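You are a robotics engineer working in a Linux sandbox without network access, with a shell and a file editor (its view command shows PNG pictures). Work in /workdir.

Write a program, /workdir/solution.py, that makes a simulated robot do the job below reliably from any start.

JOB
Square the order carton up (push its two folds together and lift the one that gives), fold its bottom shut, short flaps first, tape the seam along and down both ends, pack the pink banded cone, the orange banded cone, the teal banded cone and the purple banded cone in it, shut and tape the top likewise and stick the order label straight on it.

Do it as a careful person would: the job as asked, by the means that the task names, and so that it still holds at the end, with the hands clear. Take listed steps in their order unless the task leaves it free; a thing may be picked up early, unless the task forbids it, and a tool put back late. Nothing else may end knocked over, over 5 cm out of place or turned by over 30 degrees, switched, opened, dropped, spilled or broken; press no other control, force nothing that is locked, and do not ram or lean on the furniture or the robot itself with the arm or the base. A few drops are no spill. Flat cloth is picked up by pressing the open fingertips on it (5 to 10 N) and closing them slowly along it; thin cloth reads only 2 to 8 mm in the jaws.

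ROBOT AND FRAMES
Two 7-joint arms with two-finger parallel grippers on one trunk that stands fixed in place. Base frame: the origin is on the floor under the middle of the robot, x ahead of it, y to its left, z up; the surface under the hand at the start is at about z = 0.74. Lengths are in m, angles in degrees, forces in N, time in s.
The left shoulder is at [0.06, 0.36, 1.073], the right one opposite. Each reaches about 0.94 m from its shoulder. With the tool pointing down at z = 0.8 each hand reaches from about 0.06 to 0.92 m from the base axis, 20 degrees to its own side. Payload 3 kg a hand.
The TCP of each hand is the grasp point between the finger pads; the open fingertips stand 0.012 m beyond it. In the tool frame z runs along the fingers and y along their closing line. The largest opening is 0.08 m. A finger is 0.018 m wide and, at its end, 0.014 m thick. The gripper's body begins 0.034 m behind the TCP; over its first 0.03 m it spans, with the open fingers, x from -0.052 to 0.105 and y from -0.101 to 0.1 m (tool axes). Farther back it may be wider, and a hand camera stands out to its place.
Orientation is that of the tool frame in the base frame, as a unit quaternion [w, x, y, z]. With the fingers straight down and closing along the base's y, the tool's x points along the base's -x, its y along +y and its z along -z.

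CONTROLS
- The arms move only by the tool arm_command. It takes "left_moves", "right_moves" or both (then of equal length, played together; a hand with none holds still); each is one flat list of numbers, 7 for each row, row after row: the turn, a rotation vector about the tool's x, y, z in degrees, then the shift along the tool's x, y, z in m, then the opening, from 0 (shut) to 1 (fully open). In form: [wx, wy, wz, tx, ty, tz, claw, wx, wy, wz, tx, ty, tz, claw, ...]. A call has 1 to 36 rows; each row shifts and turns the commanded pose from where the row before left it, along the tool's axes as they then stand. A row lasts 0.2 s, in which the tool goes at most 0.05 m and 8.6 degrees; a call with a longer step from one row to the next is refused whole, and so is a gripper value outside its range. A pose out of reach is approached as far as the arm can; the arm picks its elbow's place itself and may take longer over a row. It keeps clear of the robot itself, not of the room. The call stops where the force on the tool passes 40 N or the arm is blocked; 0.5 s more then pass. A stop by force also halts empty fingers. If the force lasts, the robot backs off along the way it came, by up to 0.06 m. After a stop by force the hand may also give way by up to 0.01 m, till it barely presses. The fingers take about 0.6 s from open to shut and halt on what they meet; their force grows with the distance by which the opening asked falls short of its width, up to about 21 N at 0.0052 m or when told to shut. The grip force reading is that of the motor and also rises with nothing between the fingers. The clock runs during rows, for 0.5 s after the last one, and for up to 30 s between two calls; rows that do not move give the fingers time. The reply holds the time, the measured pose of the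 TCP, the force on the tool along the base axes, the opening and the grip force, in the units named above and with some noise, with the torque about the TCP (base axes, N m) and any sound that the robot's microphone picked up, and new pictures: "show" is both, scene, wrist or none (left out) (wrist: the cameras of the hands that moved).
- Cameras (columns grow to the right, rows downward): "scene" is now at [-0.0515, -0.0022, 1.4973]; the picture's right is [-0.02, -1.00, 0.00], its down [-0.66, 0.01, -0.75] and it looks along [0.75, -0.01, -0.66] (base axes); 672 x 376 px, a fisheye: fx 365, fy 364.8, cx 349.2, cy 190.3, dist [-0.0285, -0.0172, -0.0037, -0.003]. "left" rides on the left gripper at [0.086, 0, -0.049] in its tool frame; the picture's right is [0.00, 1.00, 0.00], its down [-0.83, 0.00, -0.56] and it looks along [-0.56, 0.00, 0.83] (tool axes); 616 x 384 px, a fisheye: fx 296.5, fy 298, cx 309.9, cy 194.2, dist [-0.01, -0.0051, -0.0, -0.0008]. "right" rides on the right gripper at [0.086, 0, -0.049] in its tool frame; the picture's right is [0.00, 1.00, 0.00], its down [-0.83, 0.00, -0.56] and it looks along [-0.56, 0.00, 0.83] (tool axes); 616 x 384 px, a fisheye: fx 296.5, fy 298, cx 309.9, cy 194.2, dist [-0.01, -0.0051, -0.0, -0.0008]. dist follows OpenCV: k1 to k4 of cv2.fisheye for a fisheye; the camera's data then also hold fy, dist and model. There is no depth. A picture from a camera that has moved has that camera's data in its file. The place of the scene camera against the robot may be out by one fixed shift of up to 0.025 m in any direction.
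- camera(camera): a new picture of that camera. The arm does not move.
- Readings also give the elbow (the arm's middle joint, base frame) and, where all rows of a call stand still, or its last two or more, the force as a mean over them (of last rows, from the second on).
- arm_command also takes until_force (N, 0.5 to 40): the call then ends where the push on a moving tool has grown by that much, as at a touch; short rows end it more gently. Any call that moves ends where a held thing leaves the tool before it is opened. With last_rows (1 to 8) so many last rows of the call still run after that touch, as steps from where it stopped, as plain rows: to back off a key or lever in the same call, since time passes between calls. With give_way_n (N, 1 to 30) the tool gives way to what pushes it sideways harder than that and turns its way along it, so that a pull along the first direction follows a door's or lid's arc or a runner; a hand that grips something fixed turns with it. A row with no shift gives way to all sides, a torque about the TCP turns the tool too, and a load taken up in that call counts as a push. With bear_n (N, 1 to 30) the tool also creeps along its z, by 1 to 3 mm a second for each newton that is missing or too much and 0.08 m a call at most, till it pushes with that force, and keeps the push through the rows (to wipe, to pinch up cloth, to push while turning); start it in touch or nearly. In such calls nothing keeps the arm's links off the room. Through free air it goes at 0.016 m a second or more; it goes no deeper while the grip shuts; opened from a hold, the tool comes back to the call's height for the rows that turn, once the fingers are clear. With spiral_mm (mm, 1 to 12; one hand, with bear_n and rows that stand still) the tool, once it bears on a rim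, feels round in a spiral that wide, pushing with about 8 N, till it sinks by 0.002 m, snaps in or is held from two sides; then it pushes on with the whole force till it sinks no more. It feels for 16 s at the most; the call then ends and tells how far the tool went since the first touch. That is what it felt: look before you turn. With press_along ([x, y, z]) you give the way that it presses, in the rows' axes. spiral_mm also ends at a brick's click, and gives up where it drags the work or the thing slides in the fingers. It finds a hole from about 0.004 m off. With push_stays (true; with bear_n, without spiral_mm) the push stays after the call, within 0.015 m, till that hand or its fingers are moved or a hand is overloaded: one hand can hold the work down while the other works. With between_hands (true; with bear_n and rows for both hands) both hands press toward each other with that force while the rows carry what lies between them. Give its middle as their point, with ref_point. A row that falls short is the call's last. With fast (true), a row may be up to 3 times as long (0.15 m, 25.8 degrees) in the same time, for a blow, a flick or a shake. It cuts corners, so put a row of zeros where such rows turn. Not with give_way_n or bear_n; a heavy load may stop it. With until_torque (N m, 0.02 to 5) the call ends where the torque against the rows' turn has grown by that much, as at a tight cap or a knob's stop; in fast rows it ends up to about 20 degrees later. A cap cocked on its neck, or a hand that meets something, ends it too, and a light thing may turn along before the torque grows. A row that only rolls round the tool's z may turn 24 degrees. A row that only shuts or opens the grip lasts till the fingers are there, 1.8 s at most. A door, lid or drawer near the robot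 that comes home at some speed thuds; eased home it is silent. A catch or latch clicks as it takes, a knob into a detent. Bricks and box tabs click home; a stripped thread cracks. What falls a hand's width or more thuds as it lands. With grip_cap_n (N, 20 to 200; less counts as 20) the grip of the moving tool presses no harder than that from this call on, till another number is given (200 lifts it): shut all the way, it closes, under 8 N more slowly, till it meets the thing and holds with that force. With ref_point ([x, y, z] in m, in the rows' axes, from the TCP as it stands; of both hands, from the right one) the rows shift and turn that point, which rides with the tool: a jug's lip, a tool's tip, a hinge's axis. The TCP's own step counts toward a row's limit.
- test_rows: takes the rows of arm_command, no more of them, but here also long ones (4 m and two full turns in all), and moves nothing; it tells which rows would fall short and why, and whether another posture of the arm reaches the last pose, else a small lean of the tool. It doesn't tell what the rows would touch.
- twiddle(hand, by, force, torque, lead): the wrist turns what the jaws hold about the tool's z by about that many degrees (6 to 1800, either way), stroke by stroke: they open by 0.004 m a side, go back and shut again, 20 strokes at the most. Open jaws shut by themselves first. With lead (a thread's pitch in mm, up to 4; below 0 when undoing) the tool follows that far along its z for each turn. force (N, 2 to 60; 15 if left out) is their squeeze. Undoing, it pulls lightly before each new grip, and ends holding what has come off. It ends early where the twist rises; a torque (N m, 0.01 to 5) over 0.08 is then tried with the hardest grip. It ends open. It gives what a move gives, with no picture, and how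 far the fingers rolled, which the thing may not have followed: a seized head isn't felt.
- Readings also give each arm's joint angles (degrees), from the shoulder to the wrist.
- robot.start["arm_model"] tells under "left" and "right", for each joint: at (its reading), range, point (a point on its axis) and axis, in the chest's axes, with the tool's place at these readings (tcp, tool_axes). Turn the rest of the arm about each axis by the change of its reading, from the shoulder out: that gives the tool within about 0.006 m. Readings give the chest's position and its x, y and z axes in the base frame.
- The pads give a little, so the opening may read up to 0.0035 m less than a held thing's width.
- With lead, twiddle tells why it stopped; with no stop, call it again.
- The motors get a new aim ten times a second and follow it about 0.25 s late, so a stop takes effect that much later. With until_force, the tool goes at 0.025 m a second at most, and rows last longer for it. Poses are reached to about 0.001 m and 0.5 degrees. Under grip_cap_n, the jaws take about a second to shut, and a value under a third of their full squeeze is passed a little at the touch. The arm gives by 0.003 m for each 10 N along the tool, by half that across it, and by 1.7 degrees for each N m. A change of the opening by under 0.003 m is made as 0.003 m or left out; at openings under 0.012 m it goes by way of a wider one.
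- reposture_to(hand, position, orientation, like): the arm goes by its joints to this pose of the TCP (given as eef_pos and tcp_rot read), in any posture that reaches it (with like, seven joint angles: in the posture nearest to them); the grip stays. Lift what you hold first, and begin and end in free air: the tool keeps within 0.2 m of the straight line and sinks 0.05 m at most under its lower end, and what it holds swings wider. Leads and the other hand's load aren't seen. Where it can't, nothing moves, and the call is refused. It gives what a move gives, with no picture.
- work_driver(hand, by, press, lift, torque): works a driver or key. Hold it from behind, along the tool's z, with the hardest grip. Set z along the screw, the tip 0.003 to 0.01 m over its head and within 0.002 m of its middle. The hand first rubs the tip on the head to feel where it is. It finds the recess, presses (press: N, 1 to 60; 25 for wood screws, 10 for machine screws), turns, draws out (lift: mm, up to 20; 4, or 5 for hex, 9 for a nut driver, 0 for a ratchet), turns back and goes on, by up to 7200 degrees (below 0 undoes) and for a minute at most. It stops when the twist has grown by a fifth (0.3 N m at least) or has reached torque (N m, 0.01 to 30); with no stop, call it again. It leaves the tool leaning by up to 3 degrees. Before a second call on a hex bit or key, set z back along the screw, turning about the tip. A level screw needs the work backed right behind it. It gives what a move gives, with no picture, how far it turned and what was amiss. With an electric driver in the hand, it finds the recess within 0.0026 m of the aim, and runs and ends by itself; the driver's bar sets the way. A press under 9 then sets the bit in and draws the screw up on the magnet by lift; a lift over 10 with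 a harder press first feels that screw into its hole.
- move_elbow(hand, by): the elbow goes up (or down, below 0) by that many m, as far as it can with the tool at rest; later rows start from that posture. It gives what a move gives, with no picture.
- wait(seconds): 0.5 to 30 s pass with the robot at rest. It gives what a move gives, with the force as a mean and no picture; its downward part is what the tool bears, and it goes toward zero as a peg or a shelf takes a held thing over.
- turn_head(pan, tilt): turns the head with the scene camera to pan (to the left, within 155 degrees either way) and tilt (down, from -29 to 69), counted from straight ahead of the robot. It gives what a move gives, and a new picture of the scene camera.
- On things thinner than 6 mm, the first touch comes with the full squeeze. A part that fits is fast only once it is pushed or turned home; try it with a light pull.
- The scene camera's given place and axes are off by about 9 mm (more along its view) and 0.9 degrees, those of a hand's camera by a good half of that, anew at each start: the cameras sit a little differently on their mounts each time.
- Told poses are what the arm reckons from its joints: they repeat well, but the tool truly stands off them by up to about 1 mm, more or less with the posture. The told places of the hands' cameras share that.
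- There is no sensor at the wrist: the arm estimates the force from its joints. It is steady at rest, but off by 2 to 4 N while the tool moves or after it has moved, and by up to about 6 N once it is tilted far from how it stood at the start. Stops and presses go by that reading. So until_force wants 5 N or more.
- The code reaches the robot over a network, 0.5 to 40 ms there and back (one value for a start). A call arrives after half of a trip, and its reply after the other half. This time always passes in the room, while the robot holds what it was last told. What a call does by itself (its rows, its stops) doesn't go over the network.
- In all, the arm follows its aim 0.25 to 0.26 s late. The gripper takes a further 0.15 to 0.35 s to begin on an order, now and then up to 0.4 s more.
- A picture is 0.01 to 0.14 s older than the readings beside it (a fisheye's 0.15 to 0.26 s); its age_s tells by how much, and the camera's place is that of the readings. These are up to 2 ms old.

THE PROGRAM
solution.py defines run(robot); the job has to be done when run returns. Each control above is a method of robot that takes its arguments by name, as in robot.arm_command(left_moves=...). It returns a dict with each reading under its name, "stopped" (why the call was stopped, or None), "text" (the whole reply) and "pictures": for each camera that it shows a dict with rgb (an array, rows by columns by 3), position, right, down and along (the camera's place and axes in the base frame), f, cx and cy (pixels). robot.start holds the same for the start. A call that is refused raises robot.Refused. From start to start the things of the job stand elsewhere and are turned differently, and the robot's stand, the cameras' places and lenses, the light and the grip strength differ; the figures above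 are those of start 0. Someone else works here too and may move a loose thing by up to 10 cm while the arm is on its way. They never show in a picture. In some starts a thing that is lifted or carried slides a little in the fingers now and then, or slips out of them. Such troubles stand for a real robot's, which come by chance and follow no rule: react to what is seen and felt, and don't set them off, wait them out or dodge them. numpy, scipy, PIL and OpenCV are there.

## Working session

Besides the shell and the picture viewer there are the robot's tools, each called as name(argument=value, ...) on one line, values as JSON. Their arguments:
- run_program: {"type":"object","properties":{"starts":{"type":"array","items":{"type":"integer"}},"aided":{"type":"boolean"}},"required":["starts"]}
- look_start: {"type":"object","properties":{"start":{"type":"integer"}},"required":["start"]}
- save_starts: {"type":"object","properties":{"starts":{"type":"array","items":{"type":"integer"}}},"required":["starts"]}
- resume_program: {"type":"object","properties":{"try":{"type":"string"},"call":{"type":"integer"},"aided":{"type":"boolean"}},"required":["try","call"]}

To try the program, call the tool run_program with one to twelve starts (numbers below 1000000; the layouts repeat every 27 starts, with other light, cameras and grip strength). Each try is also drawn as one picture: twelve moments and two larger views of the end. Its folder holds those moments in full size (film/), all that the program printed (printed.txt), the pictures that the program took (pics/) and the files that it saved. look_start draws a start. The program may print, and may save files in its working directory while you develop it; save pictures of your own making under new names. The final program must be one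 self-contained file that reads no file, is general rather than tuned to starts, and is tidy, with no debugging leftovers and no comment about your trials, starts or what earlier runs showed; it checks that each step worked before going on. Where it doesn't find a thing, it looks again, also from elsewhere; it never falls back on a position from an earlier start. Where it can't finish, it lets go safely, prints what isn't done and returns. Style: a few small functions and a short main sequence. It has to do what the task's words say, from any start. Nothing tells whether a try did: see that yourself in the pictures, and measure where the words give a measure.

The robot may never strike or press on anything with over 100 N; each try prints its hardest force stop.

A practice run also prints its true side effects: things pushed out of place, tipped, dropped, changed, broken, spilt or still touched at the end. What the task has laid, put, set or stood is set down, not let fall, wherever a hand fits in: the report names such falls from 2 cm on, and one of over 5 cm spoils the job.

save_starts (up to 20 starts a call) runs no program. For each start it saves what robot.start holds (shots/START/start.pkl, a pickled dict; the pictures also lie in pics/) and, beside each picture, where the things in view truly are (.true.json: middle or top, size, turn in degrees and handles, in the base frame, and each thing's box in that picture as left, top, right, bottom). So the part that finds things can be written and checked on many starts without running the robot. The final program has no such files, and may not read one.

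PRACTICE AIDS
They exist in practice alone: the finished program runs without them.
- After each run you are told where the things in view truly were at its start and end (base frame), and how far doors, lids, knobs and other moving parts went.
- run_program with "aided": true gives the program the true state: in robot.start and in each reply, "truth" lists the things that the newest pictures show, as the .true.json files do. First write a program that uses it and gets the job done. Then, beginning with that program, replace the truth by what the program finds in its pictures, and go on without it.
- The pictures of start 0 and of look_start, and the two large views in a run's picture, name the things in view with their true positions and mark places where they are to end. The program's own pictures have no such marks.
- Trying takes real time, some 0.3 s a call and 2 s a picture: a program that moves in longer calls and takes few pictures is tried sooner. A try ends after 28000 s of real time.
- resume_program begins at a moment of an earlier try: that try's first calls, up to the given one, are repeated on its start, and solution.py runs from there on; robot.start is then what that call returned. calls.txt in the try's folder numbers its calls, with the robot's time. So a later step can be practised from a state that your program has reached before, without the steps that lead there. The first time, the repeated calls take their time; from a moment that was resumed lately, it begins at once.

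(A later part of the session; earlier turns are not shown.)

run_program(starts=[5000,5001,5002,5003,5004,5005,5006,5007,5008,5009])

```text
start 5000: the program ran to its end; ended at 407 s after 297 calls; force stops 0; side effects: none; picture: runs/125_start5000/film.png
truly, at the start (base frame, m): pink banded cone middle [0.436, -0.171, 0.787], turned -152.0 degrees; order carton inside top [0.605, 0.129, 0.818], turned -115.0 degrees; orange banded cone middle [0.512, -0.219, 0.787], turned -71.0 degrees; teal banded cone middle [0.622, -0.351, 0.787], turned -22.0 degrees; purple banded cone middle [0.731, -0.286, 0.787], turned 11.0 degrees; order label middle [0.737, -0.144, 0.815], turned -112.0 degrees; order carton left bottom flap middle [0.581, 0.173, 0.748], turned to 0.0 degrees (shut 90.0, open 0.0); order carton front bottom flap middle [0.565, 0.148, 0.742], turned to 0.0 degrees (shut 90.0, open 0.0); order carton left wall middle [0.667, 0.133, 0.748], turned to 2.0 degrees (shut 90.0, open 0.0); order carton back bottom flap middle [0.501, 0.012, 0.751], turned to 0.0 degrees (shut 90.0, open 0.0); order carton back wall middle [0.591, -0.03, 0.751], turned to 178.0 degrees (shut 90.0, open 0.0); order carton right bottom flap middle [0.492, -0.017, 0.744], turned to -0.0 degrees (shut 90.0, open 0.0); order carton left top flap middle [0.753, 0.092, 0.748], turned to 0.0 degrees (shut 90.0, open 0.0); order carton right wall middle [0.578, -0.057, 0.744], turned to 2.0 degrees (shut 90.0, open 0.0); order carton front top flap middle [0.744, 0.064, 0.742], turned to 0.0 degrees (shut 90.0, open 0.0); label feeder middle [0.761, -0.154, 0.777], turned -112.0 degrees
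truly, at the end (base frame, m): pink banded cone middle [0.515, -0.601, 0.787], turned -152.0 degrees; order carton inside top [0.605, 0.129, 0.818], turned -115.0 degrees; orange banded cone middle [0.446, -0.681, 0.787], turned -72.0 degrees; teal banded cone middle [0.626, -0.601, 0.787], turned -22.0 degrees; purple banded cone middle [0.618, -0.557, 0.787], turned 9.0 degrees; order label middle [0.737, -0.144, 0.815], turned -112.0 degrees; red tape gun middle [0.589, 0.384, 0.769], turned 1.0 degrees
truly, parts that move: order carton left bottom flap turns from 90 (shut) to 0 (open) degrees: 0 at the start, 0 to 0 on the way, 0 at the end; order carton front bottom flap turns from 90 (shut) to 0 (open) degrees: 0 at the start, 0 to 0 on the way, 0 at the end; order carton left wall turns from 90 (shut) to 0 (open) degrees: 2 at the start, 2 to 2 on the way, 2 at the end; order carton back bottom flap turns from 90 (shut) to 0 (open) degrees: 0 at the start, 0 to 0 on the way, 0 at the end; order carton back wall turns from 90 (shut) to 0 (open) degrees: 178 at the start, 178 to 178 on the way, 178 at the end; order carton right bottom flap turns from 90 (shut) to 0 (open) degrees: -0 at the start, -0 to -0 on the way, -0 at the end; order carton left top flap turns from 90 (shut) to 0 (open) degrees: 0 at the start, 0 to 0 on the way, 0 at the end; order carton right wall turns from 90 (shut) to 0 (open) degrees: 2 at the start, 2 to 2 on the way, 2 at the end
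Stopped: the purple cone could not be stood aside. Not done: stand the cones aside, open the carton out, stand it up, square it, fold the short bottom flaps, shut and tape the bottom, turn the carton over, open its top wide, pack the cones, shut and tape the top, stick the label on.

start 5001: the program ran to its end; ended at 1290 s after 766 calls; force stops 0; side effects: none; picture: runs/125_start5001/film.png
truly, at the start (base frame, m): pink banded cone middle [0.464, -0.232, 0.787], turned 81.0 degrees; order carton inside top [0.459, 0.168, 0.819], turned -70.0 degrees; orange banded cone middle [0.449, -0.121, 0.787], turned 49.0 degrees; teal banded cone middle [0.589, -0.11, 0.787], turned -87.0 degrees; purple banded cone middle [0.527, -0.293, 0.787], turned -89.0 degrees; order label middle [0.743, -0.155, 0.815], turned -86.0 degrees; label feeder middle [0.769, -0.154, 0.777], turned -86.0 degrees; order carton left wall middle [0.5, 0.215, 0.748], turned to 2.0 degrees (shut 90.0, open 0.0); order carton left bottom flap middle [0.411, 0.183, 0.748], turned to 0.0 degrees (shut 90.0, open 0.0); order carton left top flap middle [0.589, 0.248, 0.748], turned to 0.0 degrees (shut 90.0, open 0.0); order carton front bottom flap middle [0.417, 0.153, 0.742], turned to -0.0 degrees (shut 90.0, open 0.0); order carton front top flap middle [0.603, 0.221, 0.742], turned to -0.0 degrees (shut 90.0, open 0.0); order carton back wall middle [0.562, 0.046, 0.751], turned to 178.0 degrees (shut 90.0, open 0.0); red tape gun middle [0.596, 0.386, 0.769], turned 1.0 degrees; order carton back bottom flap middle [0.469, 0.012, 0.751], turned to 0.0 degrees (shut 90.0, open 0.0); order carton back top flap middle [0.655, 0.081, 0.751], turned to 0.0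 degrees (shut 90.0, open 0.0)
truly, at the end (base frame, m): order carton middle [0.506, 0.08, 0.802], turned 7.0 degrees; order label middle [0.525, -0.032, 0.865], turned -84.0 degrees; order carton front top flap middle [0.511, 0.042, 0.863], turned to 90.2 degrees (shut 90.0, open 0.0); order carton back top flap middle [0.516, -0.035, 0.863], turned to 90.3 degrees (shut 90.0, open 0.0); order carton right top flap middle [0.582, 0.012, 0.859], turned to 90.0 degrees (shut 90.0, open 0.0); order carton left top flap middle [0.445, -0.006, 0.859], turned to 90.0 degrees (shut 90.0, open 0.0); order carton back wall middle [0.521, -0.073, 0.802], turned to 88.6 degrees (shut 90.0, open 0.0); red tape gun middle [0.594, 0.388, 0.769], turned 0.0 degrees
truly, parts that move: order carton left wall turns from 90 (shut) to 0 (open) degrees: 2 at the start, 2 to 135 on the way, 91.4 at the end; order carton left bottom flap turns from 90 (shut) to 0 (open) degrees: 0 at the start, 0 to 100 on the way, 89.7 at the end; order carton left top flap turns from 90 (shut) to 0 (open) degrees: 0 at the start, -23.3 to 90.5 on the way, 90 at the end; order carton front bottom flap turns from 90 (shut) to 0 (open) degrees: -0 at the start, -0 to 90.3 on the way, 90 at the end; order carton front top flap turns from 90 (shut) to 0 (open) degrees: -0 at the start, -49.1 to 90.4 on the way, 90.2 at the end; order carton back wall turns from 90 (shut) to 0 (open) degrees: 178 at the start, 45 to 178 on the way, 88.6 at the end; order carton back bottom flap turns from 90 (shut) to 0 (open) degrees: 0 at the start, -24.8 to 90.3 on the way, 90 at the end; order carton back top flap turns from 90 (shut) to 0 (open) degrees: 0 at the start, -49 to 90.4 on the way, 90.3 at the end

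start 5002: the program ran to its end; ended at 1349 s after 780 calls; force stops 0; side effects: none; picture: runs/125_start5002/film.png
truly, at the start (base frame, m): pink banded cone middle [0.88, -0.23, 0.787], turned 104.0 degrees; order carton inside top [0.584, 0.044, 0.818], turned -77.0 degrees; orange banded cone middle [0.635, -0.274, 0.787], turned -136.0 degrees; teal banded cone middle [0.554, -0.25, 0.787], turned -117.0 degrees; purple banded cone middle [0.653, -0.453, 0.787], turned -73.0 degrees; order label middle [0.783, -0.354, 0.815], turned -102.0 degrees; order carton left bottom flap middle [0.538, 0.065, 0.748], turned to 0.0 degrees (shut 90.0, open 0.0); order carton front bottom flap middle [0.541, 0.034, 0.742], turned to 0.0 degrees (shut 90.0, open 0.0); order carton left wall middle [0.631, 0.085, 0.748], turned to 2.0 degrees (shut 90.0, open 0.0); order carton back bottom flap middle [0.574, -0.112, 0.751], turned to 0.0 degrees (shut 90.0, open 0.0); order carton left top flap middle [0.723, 0.106, 0.748], turned to 0.0 degrees (shut 90.0, open 0.0); order carton back wall middle [0.67, -0.09, 0.751], turned to 178.0 degrees (shut 90.0, open 0.0); order carton front top flap middle [0.734, 0.078, 0.742], turned to 0.0 degrees (shut 90.0, open 0.0); red tape gun middle [0.714, 0.268, 0.769], turned -1.0 degrees; order carton back top flap middle [0.767, -0.068, 0.751], turned to 0.0 degrees (shut 90.0, open 0.0)
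truly, at the end (base frame, m): order carton middle [0.588, 0.089, 0.802], turned 14.0 degrees; order label middle [0.62, -0.02, 0.865], turned -77.0 degrees; order carton front top flap middle [0.597, 0.052, 0.863], turned to 90.2 degrees (shut 90.0, open 0.0); order carton back top flap middle [0.612, -0.024, 0.863], turned to 90.3 degrees (shut 90.0, open 0.0); order carton left top flap middle [0.538, -0.004, 0.859], turned to 89.9 degrees (shut 90.0, open 0.0); order carton right top flap middle [0.671, 0.032, 0.859], turned to 89.9 degrees (shut 90.0, open 0.0); order carton back wall middle [0.621, -0.061, 0.802], turned to 88.3 degrees (shut 90.0, open 0.0)
truly, parts that move: order carton left bottom flap turns from 90 (shut) to 0 (open) degrees: 0 at the start, 0 to 99.1 on the way, 89.7 at the end; order carton front bottom flap turns from 90 (shut) to 0 (open) degrees: 0 at the start, 0 to 90.3 on the way, 90 at the end; order carton left wall turns from 90 (shut) to 0 (open) degrees: 2 at the start, 2 to 135 on the way, 91.7 at the end; order carton back bottom flap turns from 90 (shut) to 0 (open) degrees: 0 at the start, -21.8 to 90.3 on the way, 90 at the end; order carton left top flap turns from 90 (shut) to 0 (open) degrees: 0 at the start, -23.1 to 90.6 on the way, 89.9 at the end; order carton back wall turns from 90 (shut) to 0 (open) degrees: 178 at the start, 45 to 178 on the way, 88.3 at the end; order carton front top flap turns from 90 (shut) to 0 (open) degrees: 0 at the start, -48.6 to 90.4 on the way, 90.2 at the end; order carton back top flap turns from 90 (shut) to 0 (open) degrees: 0 at the start, -48.6 to 90.4 on the way, 90.3 at the end

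start 5003: the program ran to its end; ended at 1127 s after 656 calls; force stops 0; side effects: none; picture: runs/125_start5003/film.png
truly, at the start (base frame, m): pink banded cone middle [0.517, -0.244, 0.787], turned -53.0 degrees; order carton inside top [0.676, 0.176, 0.819], turned -104.0 degrees; orange banded cone middle [0.525, -0.142, 0.787], turned 1.0 degrees; teal banded cone middle [0.671, -0.208, 0.787], turned 94.0 degrees; purple banded cone middle [0.667, -0.336, 0.787], turned 74.0 degrees; order label middle [0.801, -0.2, 0.815], turned -86.0 degrees; order carton front bottom flap middle [0.633, 0.186, 0.742], turned to -0.0 degrees (shut 90.0, open 0.0); order carton left bottom flap middle [0.644, 0.215, 0.748], turned to 0.0 degrees (shut 90.0, open 0.0); order carton back bottom flap middle [0.598, 0.041, 0.751], turned to 0.0 degrees (shut 90.0, open 0.0); order carton right bottom flap middle [0.594, 0.011, 0.744], turned to -0.0 degrees (shut 90.0, open 0.0); order carton left wall middle [0.736, 0.192, 0.748], turned to 2.0 degrees (shut 90.0, open 0.0); order carton back wall middle [0.694, 0.017, 0.751], turned to 178.0 degrees (shut 90.0, open 0.0); order carton right wall middle [0.686, -0.012, 0.744], turned to 2.0 degrees (shut 90.0, open 0.0); red tape gun middle [0.664, 0.392, 0.769], turned 2.0 degrees
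truly, at the end (base frame, m): order carton middle [0.536, 0.131, 0.802], turned 12.0 degrees; order label middle [0.565, 0.02, 0.865], turned -79.0 degrees; order carton front top flap middle [0.545, 0.094, 0.863], turned to 89.9 degrees (shut 90.0, open 0.0); order carton right top flap middle [0.617, 0.072, 0.859], turned to 89.8 degrees (shut 90.0, open 0.0); order carton left top flap middle [0.484, 0.04, 0.859], turned to 89.8 degrees (shut 90.0, open 0.0); order carton back top flap middle [0.556, 0.018, 0.863], turned to 90.1 degrees (shut 90.0, open 0.0); order carton left wall middle [0.446, 0.033, 0.802], turned to 91.8 degrees (shut 90.0, open 0.0)
truly, parts that move: order carton front bottom flap turns from 90 (shut) to 0 (open) degrees: -0 at the start, -1.5 to 90.3 on the way, 90 at the end; order carton left bottom flap turns from 90 (shut) to 0 (open) degrees: 0 at the start, 0 to 99.2 on the way, 89.7 at the end; order carton back bottom flap turns from 90 (shut) to 0 (open) degrees: 0 at the start, -15.1 to 90.3 on the way, 90 at the end; order carton right bottom flap turns from 90 (shut) to 0 (open) degrees: -0 at the start, -0 to 100.3 on the way, 89.7 at the end; order carton left wall turns from 90 (shut) to 0 (open) degrees: 2 at the start, 2 to 135 on the way, 91.8 at the end; order carton back wall turns from 90 (shut) to 0 (open) degrees: 178 at the start, 45 to 178 on the way, 88.2 at the end; order carton right wall turns from 90 (shut) to 0 (open) degrees: 2 at the start, 2 to 135 on the way, 91.8 at the end; order carton back top flap turns from 90 (shut) to 0 (open) degrees: 0 at the start, -49 to 90.4 on the way, 90.1 at the end

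start 5004: the program ran to its end; ended at 1266 s after 751 calls; force stops 0; side effects: none; picture: runs/125_start5004/film.png
truly, at the start (base frame, m): pink banded cone middle [0.563, -0.225, 0.787], turned 136.0 degrees; order carton inside top [0.614, 0.083, 0.818], turned -116.0 degrees; orange banded cone middle [0.577, -0.301, 0.787], turned -166.0 degrees; teal banded cone middle [0.631, -0.235, 0.787], turned 1.0 degrees; purple banded cone middle [0.681, -0.331, 0.787], turned -144.0 degrees; order label middle [0.739, -0.197, 0.815], turned -101.0 degrees; order carton back bottom flap middle [0.509, -0.033, 0.751], turned to 0.0 degrees (shut 90.0, open 0.0); label feeder middle [0.764, -0.202, 0.777], turned -101.0 degrees; order carton right bottom flap middle [0.499, -0.062, 0.744], turned to -0.0 degrees (shut 90.0, open 0.0); order carton front bottom flap middle [0.574, 0.102, 0.742], turned to 0.0 degrees (shut 90.0, open 0.0); order carton left bottom flap middle [0.591, 0.127, 0.748], turned to 0.0 degrees (shut 90.0, open 0.0); order carton right wall middle [0.584, -0.103, 0.744], turned to 2.0 degrees (shut 90.0, open 0.0); order carton back top flap middle [0.686, -0.119, 0.751], turned to 0.0 degrees (shut 90.0, open 0.0); order carton back wall middle [0.598, -0.076, 0.751], turned to 178.0 degrees (shut 90.0, open 0.0); order carton left wall middle [0.676, 0.086, 0.748], turned to 2.0 degrees (shut 90.0, open 0.0)
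truly, at the end (base frame, m): order carton middle [0.525, 0.093, 0.802], turned 14.0 degrees; order label middle [0.557, -0.019, 0.866], turned -77.0 degrees; order carton front top flap middle [0.535, 0.056, 0.863], turned to 90.2 degrees (shut 90.0, open 0.0); order carton back top flap middle [0.55, -0.02, 0.863], turned to 90.3 degrees (shut 90.0, open 0.0); order carton right top flap middle [0.609, 0.036, 0.859], turned to 90.0 degrees (shut 90.0, open 0.0); order carton left top flap middle [0.476, 0.001, 0.859], turned to 90.0 degrees (shut 90.0, open 0.0); order carton back wall middle [0.559, -0.057, 0.802], turned to 88.7 degrees (shut 90.0, open 0.0)
truly, parts that move: order carton back bottom flap turns from 90 (shut) to 0 (open) degrees: 0 at the start, -16.1 to 90.3 on the way, 90 at the end; order carton right bottom flap turns from 90 (shut) to 0 (open) degrees: -0 at the start, -0 to 100 on the way, 89.7 at the end; order carton front bottom flap turns from 90 (shut) to 0 (open) degrees: 0 at the start, -1.4 to 90.3 on the way, 90 at the end; order carton left bottom flap turns from 90 (shut) to 0 (open) degrees: 0 at the start, 0 to 98.9 on the way, 89.7 at the end; order carton right wall turns from 90 (shut) to 0 (open) degrees: 2 at the start, 2 to 135 on the way, 91.3 at the end; order carton back top flap turns from 90 (shut) to 0 (open) degrees: 0 at the start, -49.2 to 90.4 on the way, 90.3 at the end; order carton back wall turns from 90 (shut) to 0 (open) degrees: 178 at the start, 45 to 178 on the way, 88.7 at the end; order carton left wall turns from 90 (shut) to 0 (open) degrees: 2 at the start, 2 to 135 on the way, 91.3 at the end

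start 5005: the program ran to its end; ended at 915 s after 595 calls; force stops 6, the hardest at 54 N; side effects: none; picture: runs/125_start5005/film.png
truly, at the start (base frame, m): pink banded cone middle [0.542, -0.283, 0.787], turned 2.0 degrees; order carton inside top [0.455, 0.2, 0.818], turned -79.0 degrees; orange banded cone middle [0.469, -0.262, 0.787], turned 142.0 degrees; teal banded cone middle [0.419, -0.171, 0.787], turned 25.0 degrees; purple banded cone middle [0.653, -0.239, 0.787], turned 153.0 degrees; order label middle [0.564, -0.107, 0.815], turned -87.0 degrees; order carton back top flap middle [0.634, 0.081, 0.751], turned to 0.0 degrees (shut 90.0, open 0.0); order carton back wall middle [0.537, 0.063, 0.751], turned to 178.0 degrees (shut 90.0, open 0.0); order carton front top flap middle [0.606, 0.229, 0.742], turned to 0.0 degrees (shut 90.0, open 0.0); order carton left top flap middle [0.597, 0.258, 0.748], turned to 0.0 degrees (shut 90.0, open 0.0); order carton left wall middle [0.503, 0.24, 0.748], turned to 2.0 degrees (shut 90.0, open 0.0); order carton back bottom flap middle [0.439, 0.045, 0.751], turned to 0.0 degrees (shut 90.0, open 0.0); leaflet middle [0.865, 0.222, 0.873], turned -86.0 degrees; order carton front bottom flap middle [0.412, 0.192, 0.742], turned to 0.0 degrees (shut 90.0, open 0.0); order carton left bottom flap middle [0.41, 0.222, 0.748], turned to 0.0 degrees (shut 90.0, open 0.0); order carton right bottom flap middle [0.449, 0.016, 0.744], turned to -0.0 degrees (shut 90.0, open 0.0)
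truly, at the end (base frame, m): order carton middle [0.596, 0.117, 0.876], turned -172.0 degrees; pink banded cone middle [0.635, -0.599, 0.787], turned 2.0 degrees; order carton inside top [0.607, 0.041, 0.931], turned -172.0 degrees; orange banded cone middle [0.525, -0.599, 0.787], turned 142.0 degrees; teal banded cone middle [0.415, -0.599, 0.787], turned 24.0 degrees; purple banded cone middle [0.484, -0.699, 0.787], turned 153.0 degrees; order label middle [0.563, -0.107, 0.815], turned -87.0 degrees; order carton front bottom flap middle [0.601, 0.087, 0.96], turned to 53.3 degrees (shut 90.0, open 0.0); order carton right bottom flap middle [0.538, 0.03, 0.935], turned to 88.0 degrees (shut 90.0, open 0.0); order carton back bottom flap middle [0.611, -0.005, 0.96], turned to 52.5 degrees (shut 90.0, open 0.0); order carton left bottom flap middle [0.674, 0.051, 0.935], turned to 88.0 degrees (shut 90.0, open 0.0); order carton right wall middle [0.5, 0.026, 0.876], turned to 88.8 degrees (shut 90.0, open 0.0); order carton back wall middle [0.615, -0.035, 0.876], turned to 91.2 degrees (shut 90.0, open 0.0); red tape gun middle [0.572, 0.201, 0.786], turned 14.0 degrees; order carton left wall middle [0.712, 0.056, 0.876], turned to 88.8 degrees (shut 90.0, open 0.0); order carton front top flap middle [0.596, 0.118, 0.778], turned to -1.1 degrees (shut 90.0, open 0.0)
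truly, parts that move: order carton back top flap turns from 90 (shut) to 0 (open) degrees: 0 at the start, -1.1 to 2.2 on the way, 1.1 at the end; order carton back wall turns from 90 (shut) to 0 (open) degrees: 178 at the start, 45 to 178 on the way, 91.2 at the end; order carton front top flap turns from 90 (shut) to 0 (open) degrees: 0 at the start, -2.7 to 4.1 on the way, -1.1 at the end; order carton left top flap turns from 90 (shut) to 0 (open) degrees: 0 at the start, -1.4 to 1.4 on the way, 1.4 at the end; order carton left wall turns from 90 (shut) to 0 (open) degrees: 2 at the start, 2 to 135 on the way, 88.8 at the end; order carton back bottom flap turns from 90 (shut) to 0 (open) degrees: 0 at the start, -22.7 to 90.3 on the way, 52.5 at the end; order carton front bottom flap turns from 90 (shut) to 0 (open) degrees: 0 at the start, 0 to 90.3 on the way, 53.3 at the end; order carton left bottom flap turns from 90 (shut) to 0 (open) degrees: 0 at the start, 0 to 99.1 on the way, 88 at the end
Stopped: the tape gun could not be put back. Not done: shut and tape the bottom, turn the carton over, open its top wide, pack the cones, shut and tape the top, stick the label on.

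start 5006: the program ran to its end; ended at 1097 s after 637 calls; force stops 0; side effects: none; picture: runs/125_start5006/film.png
truly, at the start (base frame, m): pink banded cone middle [0.427, -0.252, 0.787], turned 176.0 degrees; order carton inside top [0.495, 0.058, 0.819], turned -60.0 degrees; orange banded cone middle [0.565, -0.37, 0.787], turned -93.0 degrees; teal banded cone middle [0.516, -0.248, 0.787], turned 4.0 degrees; purple banded cone middle [0.46, -0.337, 0.787], turned -170.0 degrees; order label middle [0.713, -0.316, 0.815], turned -71.0 degrees; order carton left bottom flap middle [0.445, 0.064, 0.748], turned to 0.0 degrees (shut 90.0, open 0.0); label feeder middle [0.737, -0.308, 0.777], turned -71.0 degrees; order carton right bottom flap middle [0.55, -0.118, 0.744], turned to -0.0 degrees (shut 90.0, open 0.0); order carton front bottom flap middle [0.457, 0.036, 0.742], turned to -0.0 degrees (shut 90.0, open 0.0); order carton back bottom flap middle [0.532, -0.094, 0.751], turned to 0.0 degrees (shut 90.0, open 0.0); order carton left wall middle [0.528, 0.112, 0.748], turned to 2.0 degrees (shut 90.0, open 0.0)
truly, at the end (base frame, m): order carton middle [0.479, 0.05, 0.802], turned 10.0 degrees; order label middle [0.503, -0.061, 0.865], turned -82.0 degrees; order carton back top flap middle [0.494, -0.065, 0.863], turned to 90.3 degrees (shut 90.0, open 0.0); order carton left top flap middle [0.422, -0.039, 0.859], turned to 90.0 degrees (shut 90.0, open 0.0); order carton front top flap middle [0.485, 0.012, 0.863], turned to 90.2 degrees (shut 90.0, open 0.0); order carton back wall middle [0.5, -0.102, 0.802], turned to 88.5 degrees (shut 90.0, open 0.0); order carton right top flap middle [0.557,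 -0.014, 0.859], turned to 90.0 degrees (shut 90.0, open 0.0); red tape gun middle [0.618, 0.292, 0.769], turned 0.0 degrees
truly, parts that move: order carton left bottom flap turns from 90 (shut) to 0 (open) degrees: 0 at the start, 0 to 98.7 on the way, 89.7 at the end; order carton right bottom flap turns from 90 (shut) to 0 (open) degrees: -0 at the start, -0 to 99.7 on the way, 89.7 at the end; order carton front bottom flap turns from 90 (shut) to 0 (open) degrees: -0 at the start, -1.4 to 90.3 on the way, 90 at the end; order carton back bottom flap turns from 90 (shut) to 0 (open) degrees: 0 at the start, -17.6 to 90.3 on the way, 90 at the end; order carton left wall turns from 90 (shut) to 0 (open) degrees: 2 at the start, 2 to 135 on the way, 91.5 at the end; order carton back wall turns from 90 (shut) to 0 (open) degrees: 178 at the start, 45 to 178 on the way, 88.5 at the end; order carton back top flap turns from 90 (shut) to 0 (open) degrees: 0 at the start, -48.8 to 90.4 on the way, 90.3 at the end; order carton left top flap turns from 90 (shut) to 0 (open) degrees: 0 at the start, -24.2 to 90.9 on the way, 90 at the end

start 5007: the program ran to its end; ended at 1323 s after 763 calls; force stops 0; side effects: none; picture: runs/125_start5007/film.png
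truly, at the start (base frame, m): pink banded cone middle [0.499, -0.146, 0.787], turned 137.0 degrees; order carton inside top [0.473, 0.18, 0.818], turned -94.0 degrees; orange banded cone middle [0.355, -0.334, 0.787], turned -144.0 degrees; teal banded cone middle [0.395, -0.179, 0.787], turned -158.0 degrees; purple banded cone middle [0.484, -0.325, 0.787], turned -40.0 degrees; order label middle [0.609, -0.153, 0.815], turned -82.0 degrees; order carton left wall middle [0.529, 0.206, 0.748], turned to 2.0 degrees (shut 90.0, open 0.0); order carton left bottom flap middle [0.435, 0.213, 0.748], turned to 0.0 degrees (shut 90.0, open 0.0); order carton front bottom flap middle [0.429, 0.183, 0.742], turned to 0.0 degrees (shut 90.0, open 0.0); order carton back wall middle [0.517, 0.027, 0.751], turned to 178.0 degrees (shut 90.0, open 0.0); order carton left top flap middle [0.624, 0.2, 0.748], turned to 0.0 degrees (shut 90.0, open 0.0); order carton back bottom flap middle [0.419, 0.033, 0.751], turned to 0.0 degrees (shut 90.0, open 0.0); order carton front top flap middle [0.626, 0.17, 0.742], turned to 0.0 degrees (shut 90.0, open 0.0); order carton right wall middle [0.515, -0.003, 0.744], turned to 2.0 degrees (shut 90.0, open 0.0); order carton right bottom flap middle [0.421, 0.003, 0.744], turned to -0.0 degrees (shut 90.0, open 0.0); order carton back top flap middle [0.616, 0.02, 0.751], turned to 0.0 degrees (shut 90.0, open 0.0)
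truly, at the end (base frame, m): order carton middle [0.434, 0.093, 0.802], turned 2.0 degrees; order label middle [0.441, -0.022, 0.865], turned -88.0 degrees; order carton front top flap middle [0.435, 0.055, 0.863], turned to 90.2 degrees (shut 90.0, open 0.0); order carton right top flap middle [0.503, 0.019, 0.859], turned to 90.0 degrees (shut 90.0, open 0.0); order carton back top flap middle [0.434, -0.022, 0.863], turned to 90.3 degrees (shut 90.0, open 0.0); red tape gun middle [0.486, 0.378, 0.769], turned 3.0 degrees; order carton left top flap middle [0.366, 0.013, 0.859], turned to 90.0 degrees (shut 90.0, open 0.0); order carton back wall middle [0.435, -0.061, 0.802], turned to 88.8 degrees (shut 90.0, open 0.0); label feeder middle [0.635, -0.149, 0.777], turned -82.0 degrees
truly, parts that move: order carton left wall turns from 90 (shut) to 0 (open) degrees: 2 at the start, 2 to 134 on the way, 91.2 at the end; order carton left bottom flap turns from 90 (shut) to 0 (open) degrees: 0 at the start, -0.3 to 99.8 on the way, 89.7 at the end; order carton front bottom flap turns from 90 (shut) to 0 (open) degrees: 0 at the start, 0 to 90.4 on the way, 90 at the end; order carton back wall turns from 90 (shut) to 0 (open) degrees: 178 at the start, 46 to 178 on the way, 88.8 at the end; order carton left top flap turns from 90 (shut) to 0 (open) degrees: 0 at the start, -23.5 to 91.6 on the way, 90 at the end; order carton back bottom flap turns from 90 (shut) to 0 (open) degrees: 0 at the start, -28.5 to 90.4 on the way, 90 at the end; order carton front top flap turns from 90 (shut) to 0 (open) degrees: 0 at the start, -48.5 to 90.4 on the way, 90.2 at the end; order carton right wall turns from 90 (shut) to 0 (open) degrees: 2 at the start, 2 to 134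 on the way, 91.2 at the end

start 5008: the program ran to its end; ended at 1229 s after 707 calls; force stops 0; side effects: none; picture: runs/125_start5008/film.png
truly, at the start (base frame, m): pink banded cone middle [0.393, -0.251, 0.787], turned -165.0 degrees; order carton inside top [0.549, 0.302, 0.818], turned -100.0 degrees; orange banded cone middle [0.414, -0.073, 0.787], turned 6.0 degrees; teal banded cone middle [0.513, -0.015, 0.787], turned -6.0 degrees; purple banded cone middle [0.552, -0.255, 0.787], turned -31.0 degrees; order label middle [0.619, -0.06, 0.815], turned -99.0 degrees; order carton back bottom flap middle [0.479, 0.162, 0.751], turned to 0.0 degrees (shut 90.0, open 0.0); order carton right bottom flap middle [0.478, 0.132, 0.744], turned to -0.0 degrees (shut 90.0, open 0.0); order carton back wall middle [0.577, 0.145, 0.751], turned to 178.0 degrees (shut 90.0, open 0.0); order carton front bottom flap middle [0.505, 0.31, 0.742], turned to 0.0 degrees (shut 90.0, open 0.0); order carton left bottom flap middle [0.514, 0.339, 0.748], turned to 0.0 degrees (shut 90.0, open 0.0); order carton right wall middle [0.572, 0.115, 0.744], turned to 2.0 degrees (shut 90.0, open 0.0); order carton left wall middle [0.608, 0.322, 0.748], turned to 2.0 degrees (shut 90.0, open 0.0); order carton back top flap middle [0.674, 0.128, 0.751], turned to 0.0 degrees (shut 90.0, open 0.0); order carton front top flap middle [0.7, 0.276, 0.742], turned to 0.0 degrees (shut 90.0, open 0.0); order carton left top flap middle [0.701, 0.306, 0.748], turned to 0.0 degrees (shut 90.0, open 0.0)
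truly, at the end (base frame, m): order carton middle [0.44, 0.216, 0.802], turned 1.0 degrees; order label middle [0.447, 0.105, 0.865], turned -89.0 degrees; order carton front top flap middle [0.441, 0.177, 0.863], turned to 90.2 degrees (shut 90.0, open 0.0); order carton right top flap middle [0.508, 0.142, 0.859], turned to 90.0 degrees (shut 90.0, open 0.0); order carton back top flap middle [0.437, 0.1, 0.863], turned to 90.3 degrees (shut 90.0, open 0.0); order carton left top flap middle [0.371, 0.136, 0.859], turned to 90.0 degrees (shut 90.0, open 0.0); order carton left wall middle [0.332, 0.136, 0.802], turned to 92.0 degrees (shut 90.0, open 0.0); order carton back wall middle [0.438, 0.062, 0.802], turned to 88.0 degrees (shut 90.0, open 0.0)
truly, parts that move: order carton back bottom flap turns from 90 (shut) to 0 (open) degrees: 0 at the start, -14.7 to 90.4 on the way, 90 at the end; order carton right bottom flap turns from 90 (shut) to 0 (open) degrees: -0 at the start, -0 to 99.1 on the way, 89.8 at the end; order carton back wall turns from 90 (shut) to 0 (open) degrees: 178 at the start, 45 to 178 on the way, 88 at the end; order carton front bottom flap turns from 90 (shut) to 0 (open) degrees: 0 at the start, -1.4 to 90.4 on the way, 90 at the end; order carton left bottom flap turns from 90 (shut) to 0 (open) degrees: 0 at the start, 0 to 98.2 on the way, 89.7 at the end; order carton right wall turns from 90 (shut) to 0 (open) degrees: 2 at the start, 2 to 135 on the way, 92 at the end; order carton left wall turns from 90 (shut) to 0 (open) degrees: 2 at the start, 2 to 135 on the way, 92 at the end; order carton back top flap turns from 90 (shut) to 0 (open) degrees: 0 at the start, -48.7 to 90.4 on the way, 90.3 at the end

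start 5009: the program ran to its end; ended at 1197 s after 675 calls; force stops 0; side effects: none; picture: runs/125_start5009/film.png
truly, at the start (base frame, m): pink banded cone middle [0.506, -0.135, 0.787], turned -85.0 degrees; order carton inside top [0.63, 0.201, 0.818], turned -79.0 degrees; orange banded cone middle [0.681, -0.1, 0.787], turned 25.0 degrees; teal banded cone middle [0.743, -0.256, 0.787], turned 69.0 degrees; purple banded cone middle [0.606, -0.114, 0.787], turned 114.0 degrees; order label middle [0.793, -0.107, 0.815], turned -99.0 degrees; order carton left bottom flap middle [0.585, 0.223, 0.748], turned to 0.0 degrees (shut 90.0, open 0.0); order carton front bottom flap middle [0.586, 0.192, 0.742], turned to 0.0 degrees (shut 90.0, open 0.0); order carton left wall middle [0.678, 0.241, 0.748], turned to 2.0 degrees (shut 90.0, open 0.0); order carton back bottom flap middle [0.614, 0.045, 0.751], turned to 0.0 degrees (shut 90.0, open 0.0); order carton back wall middle [0.712, 0.064, 0.751], turned to 178.0 degrees (shut 90.0, open 0.0); red tape gun middle [0.655, 0.424, 0.769], turned -6.0 degrees; order carton left top flap middle [0.771, 0.258, 0.748], turned to 0.0 degrees (shut 90.0, open 0.0); order carton front top flap middle [0.781, 0.229, 0.742], turned to 0.0 degrees (shut 90.0, open 0.0); label feeder middle [0.818, -0.111, 0.777], turned -99.0 degrees
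truly, at the end (base frame, m): order carton middle [0.546, 0.161, 0.802], turned 11.0 degrees; order label middle [0.571, 0.049, 0.866], turned -79.0 degrees; order carton front top flap middle [0.554, 0.123, 0.863], turned to 90.2 degrees (shut 90.0, open 0.0); order carton left top flap middle [0.492, 0.071, 0.859], turned to 89.9 degrees (shut 90.0, open 0.0); order carton right top flap middle [0.627, 0.1, 0.859], turned to 89.9 degrees (shut 90.0, open 0.0); order carton back top flap middle [0.565, 0.047, 0.863], turned to 90.2 degrees (shut 90.0, open 0.0); order carton left wall middle [0.455, 0.064, 0.802], turned to 91.4 degrees (shut 90.0, open 0.0)
truly, parts that move: order carton left bottom flap turns from 90 (shut) to 0 (open) degrees: 0 at the start, 0 to 98.2 on the way, 89.7 at the end; order carton front bottom flap turns from 90 (shut) to 0 (open) degrees: 0 at the start, -1.4 to 90.3 on the way, 90 at the end; order carton left wall turns from 90 (shut) to 0 (open) degrees: 2 at the start, 2 to 135 on the way, 91.4 at the end; order carton back bottom flap turns from 90 (shut) to 0 (open) degrees: 0 at the start, -22.8 to 90.3 on the way, 90 at the end; order carton back wall turns from 90 (shut) to 0 (open) degrees: 178 at the start, 45 to 178 on the way, 88.6 at the end; order carton left top flap turns from 90 (shut) to 0 (open) degrees: 0 at the start, -23.2 to 90.6 on the way, 89.9 at the end; order carton front top flap turns from 90 (shut) to 0 (open) degrees: 0 at the start, -48.7 to 90.4 on the way, 90.2 at the end; order carton back top flap turns from 90 (shut) to 0 (open) degrees: 0 at the start, -48.3 to 90.4 on the way, 90.2 at the end
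```

View /workdir/runs/125_start5000/film.png

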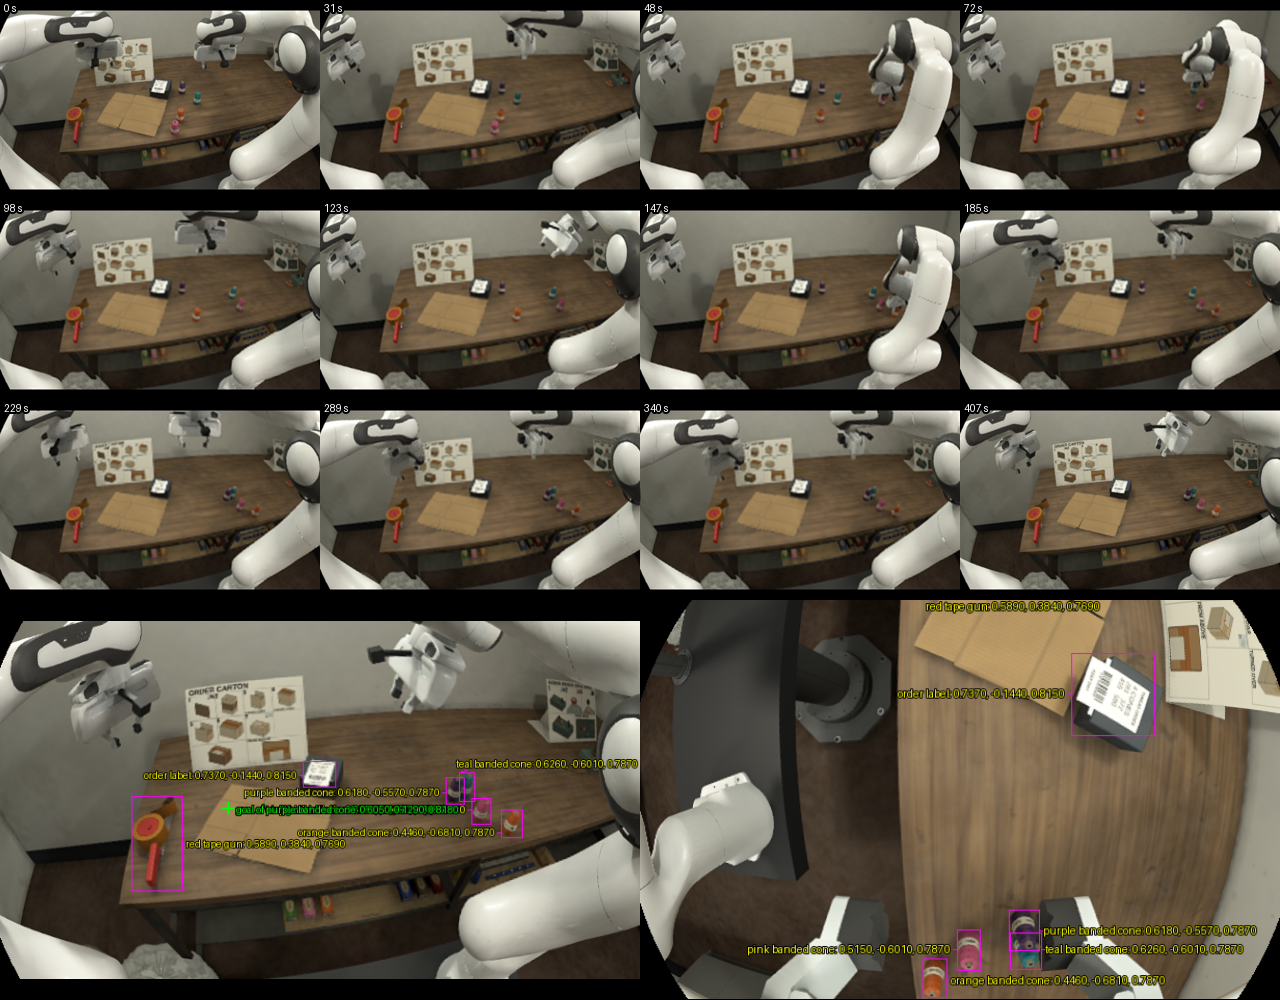

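View /workdir/runs/125_start5005/film.png

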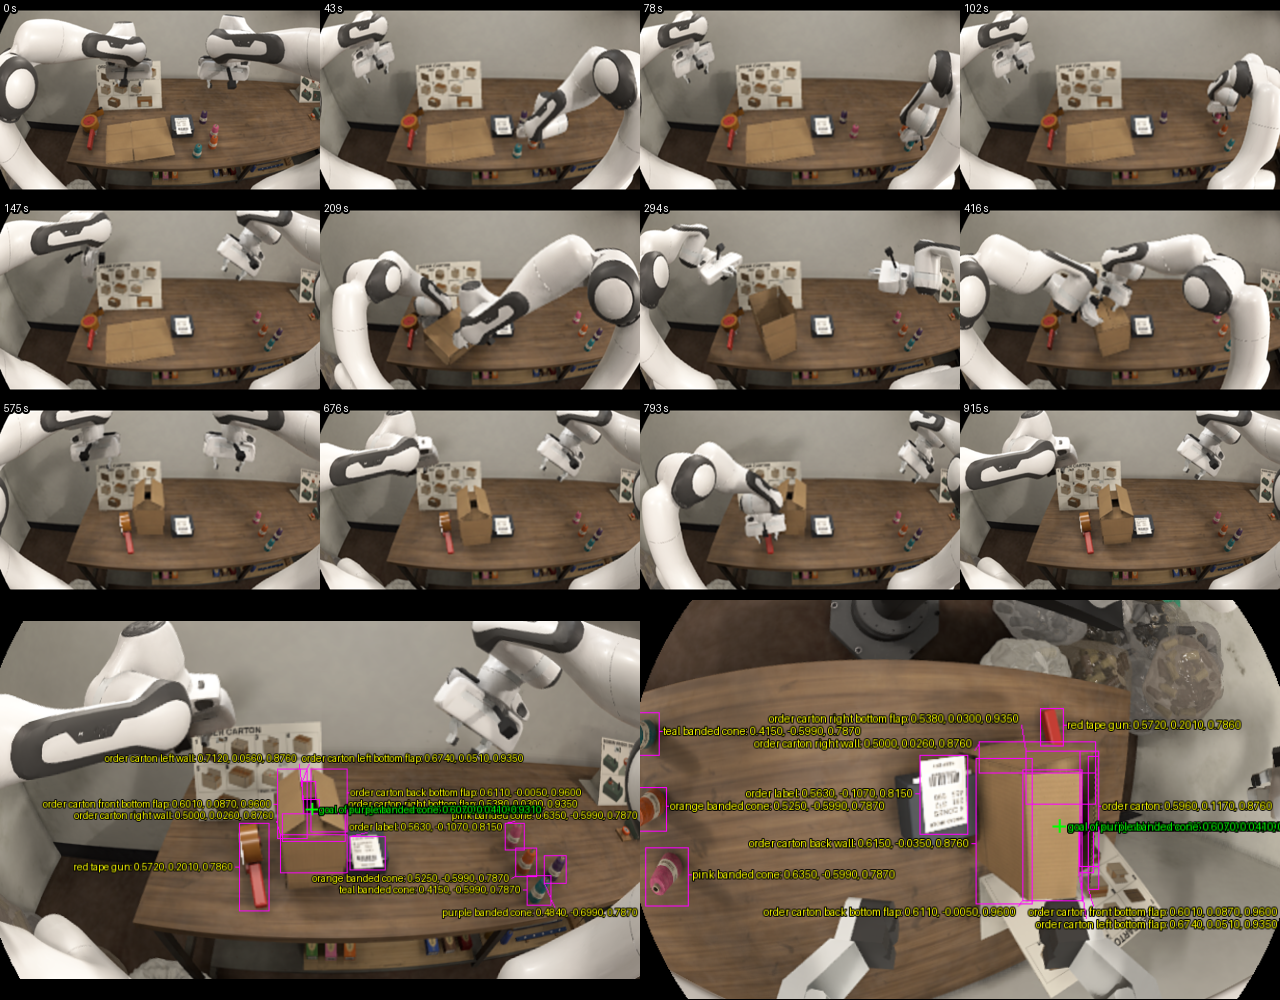

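```bash
cd /workdir; ls runs/125_start5000; sed -n 60,300p runs/125_start5000/calls.txt | cut -c1-170 | grep -vE "camera|turn_head|test_rows" | head -150
```

```text
calls.txt
film
film.png
pics
printed.txt
solution.py
60 97.5 s arm_command
61 100.3 s reposture_to
62 101.5 s reposture_to
63 102.7 s arm_command
64 103.4 s arm_command
65 104.4 s wait
67 105.4 s wait
69 108.4 s arm_command
70 109.4 s wait
72 110.4 s wait
74 114.5 s arm_command
75 115.5 s wait
77 116.5 s wait
79 118.7 s arm_command
80 122.8 s reposture_to
81 124.1 s arm_command
82 125.1 s wait
84 126.0 s arm_command
85 127.0 s wait
87 128.6 s arm_command
88 131.1 s reposture_to
89 133.0 s arm_command
90 133.9 s arm_command
91 134.9 s wait
93 138.2 s arm_command
94 139.3 s arm_command
95 140.4 s arm_command
96 142.9 s arm_command
97 143.8 s arm_command
98 146.6 s arm_command
99 147.7 s arm_command
100 148.8 s arm_command
101 149.9 s arm_command
102 153.4 s arm_command
103 154.4 s reposture_to
104 156.5 s arm_command
105 157.6 s arm_command
106 158.6 s wait
108 161.8 s arm_command
109 163.1 s arm_command
110 164.4 s arm_command
111 165.9 s arm_command
112 168.6 s arm_command
113 170.7 s reposture_to
114 171.9 s reposture_to
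115 173.1 s arm_command
116 173.8 s arm_command
117 174.8 s wait
119 175.8 s wait
121 178.7 s arm_command
122 179.7 s wait
124 180.7 s wait
126 184.9 s arm_command
127 185.9 s wait
129 186.9 s wait
131 189.8 s arm_command
132 194.7 s reposture_to
133 196.6 s arm_command
134 197.6 s wait
136 198.5 s arm_command
137 199.5 s wait
139 202.7 s arm_command
140 206.1 s reposture_to
141 208.2 s arm_command
142 209.1 s arm_command
143 210.1 s wait
145 210.9 s arm_command
146 211.9 s wait
148 215.2 s arm_command
149 217.0 s arm_command
150 218.1 s arm_command
151 220.6 s arm_command
152 223.9 s arm_command
153 226.0 s reposture_to
154 227.2 s reposture_to
155 228.4 s arm_command
156 229.1 s arm_command
157 230.1 s wait
159 231.1 s wait
161 234.1 s arm_command
162 235.1 s wait
164 236.1 s wait
166 240.2 s arm_command
167 241.2 s wait
169 242.2 s wait
171 244.4 s arm_command
172 248.5 s reposture_to
173 250.6 s arm_command
174 251.6 s wait
176 252.8 s arm_command
177 253.8 s wait
179 256.6 s arm_command
180 259.5 s reposture_to
181 261.6 s arm_command
182 262.5 s arm_command
183 263.5 s wait
185 264.4 s arm_command
186 265.4 s wait
188 267.8 s arm_command
189 268.5 s arm_command
190 269.2 s arm_command
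191 272.7 s arm_command
192 274.7 s reposture_to
193 275.9 s reposture_to
194 277.1 s arm_command
195 277.8 s arm_command
196 278.8 s wait
198 279.8 s wait
200 282.8 s arm_command
201 283.8 s wait
203 284.8 s wait
205 288.9 s arm_command
206 289.9 s wait
208 290.9 s wait
210 293.9 s arm_command
211 298.0 s reposture_to
212 300.1 s arm_command
213 301.1 s wait
215 302.1 s arm_command
216 303.2 s wait
218 306.1 s arm_command
219 309.0 s reposture_to
220 311.1 s arm_command
221 312.0 s arm_command
222 313.0 s wait
224 314.0 s arm_command
225 315.0 s wait
227 317.5 s arm_command
228 318.2 s arm_command
229 318.9 s arm_command
230 322.9 s arm_command
231 325.1 s reposture_to
232 326.2 s reposture_to
233 327.4 s arm_command
234 328.1 s arm_command
235 329.1 s wait
237 330.1 s wait
239 333.1 s arm_command
240 334.1 s wait
242 335.1 s wait
244 339.3 s arm_command
245 340.3 s wait
247 341.3 s wait
249 343.5 s arm_command
250 347.6 s reposture_to
251 349.7 s arm_command
252 350.7 s wait
254 351.8 s arm_command
255 352.8 s wait
257 355.6 s arm_command
```

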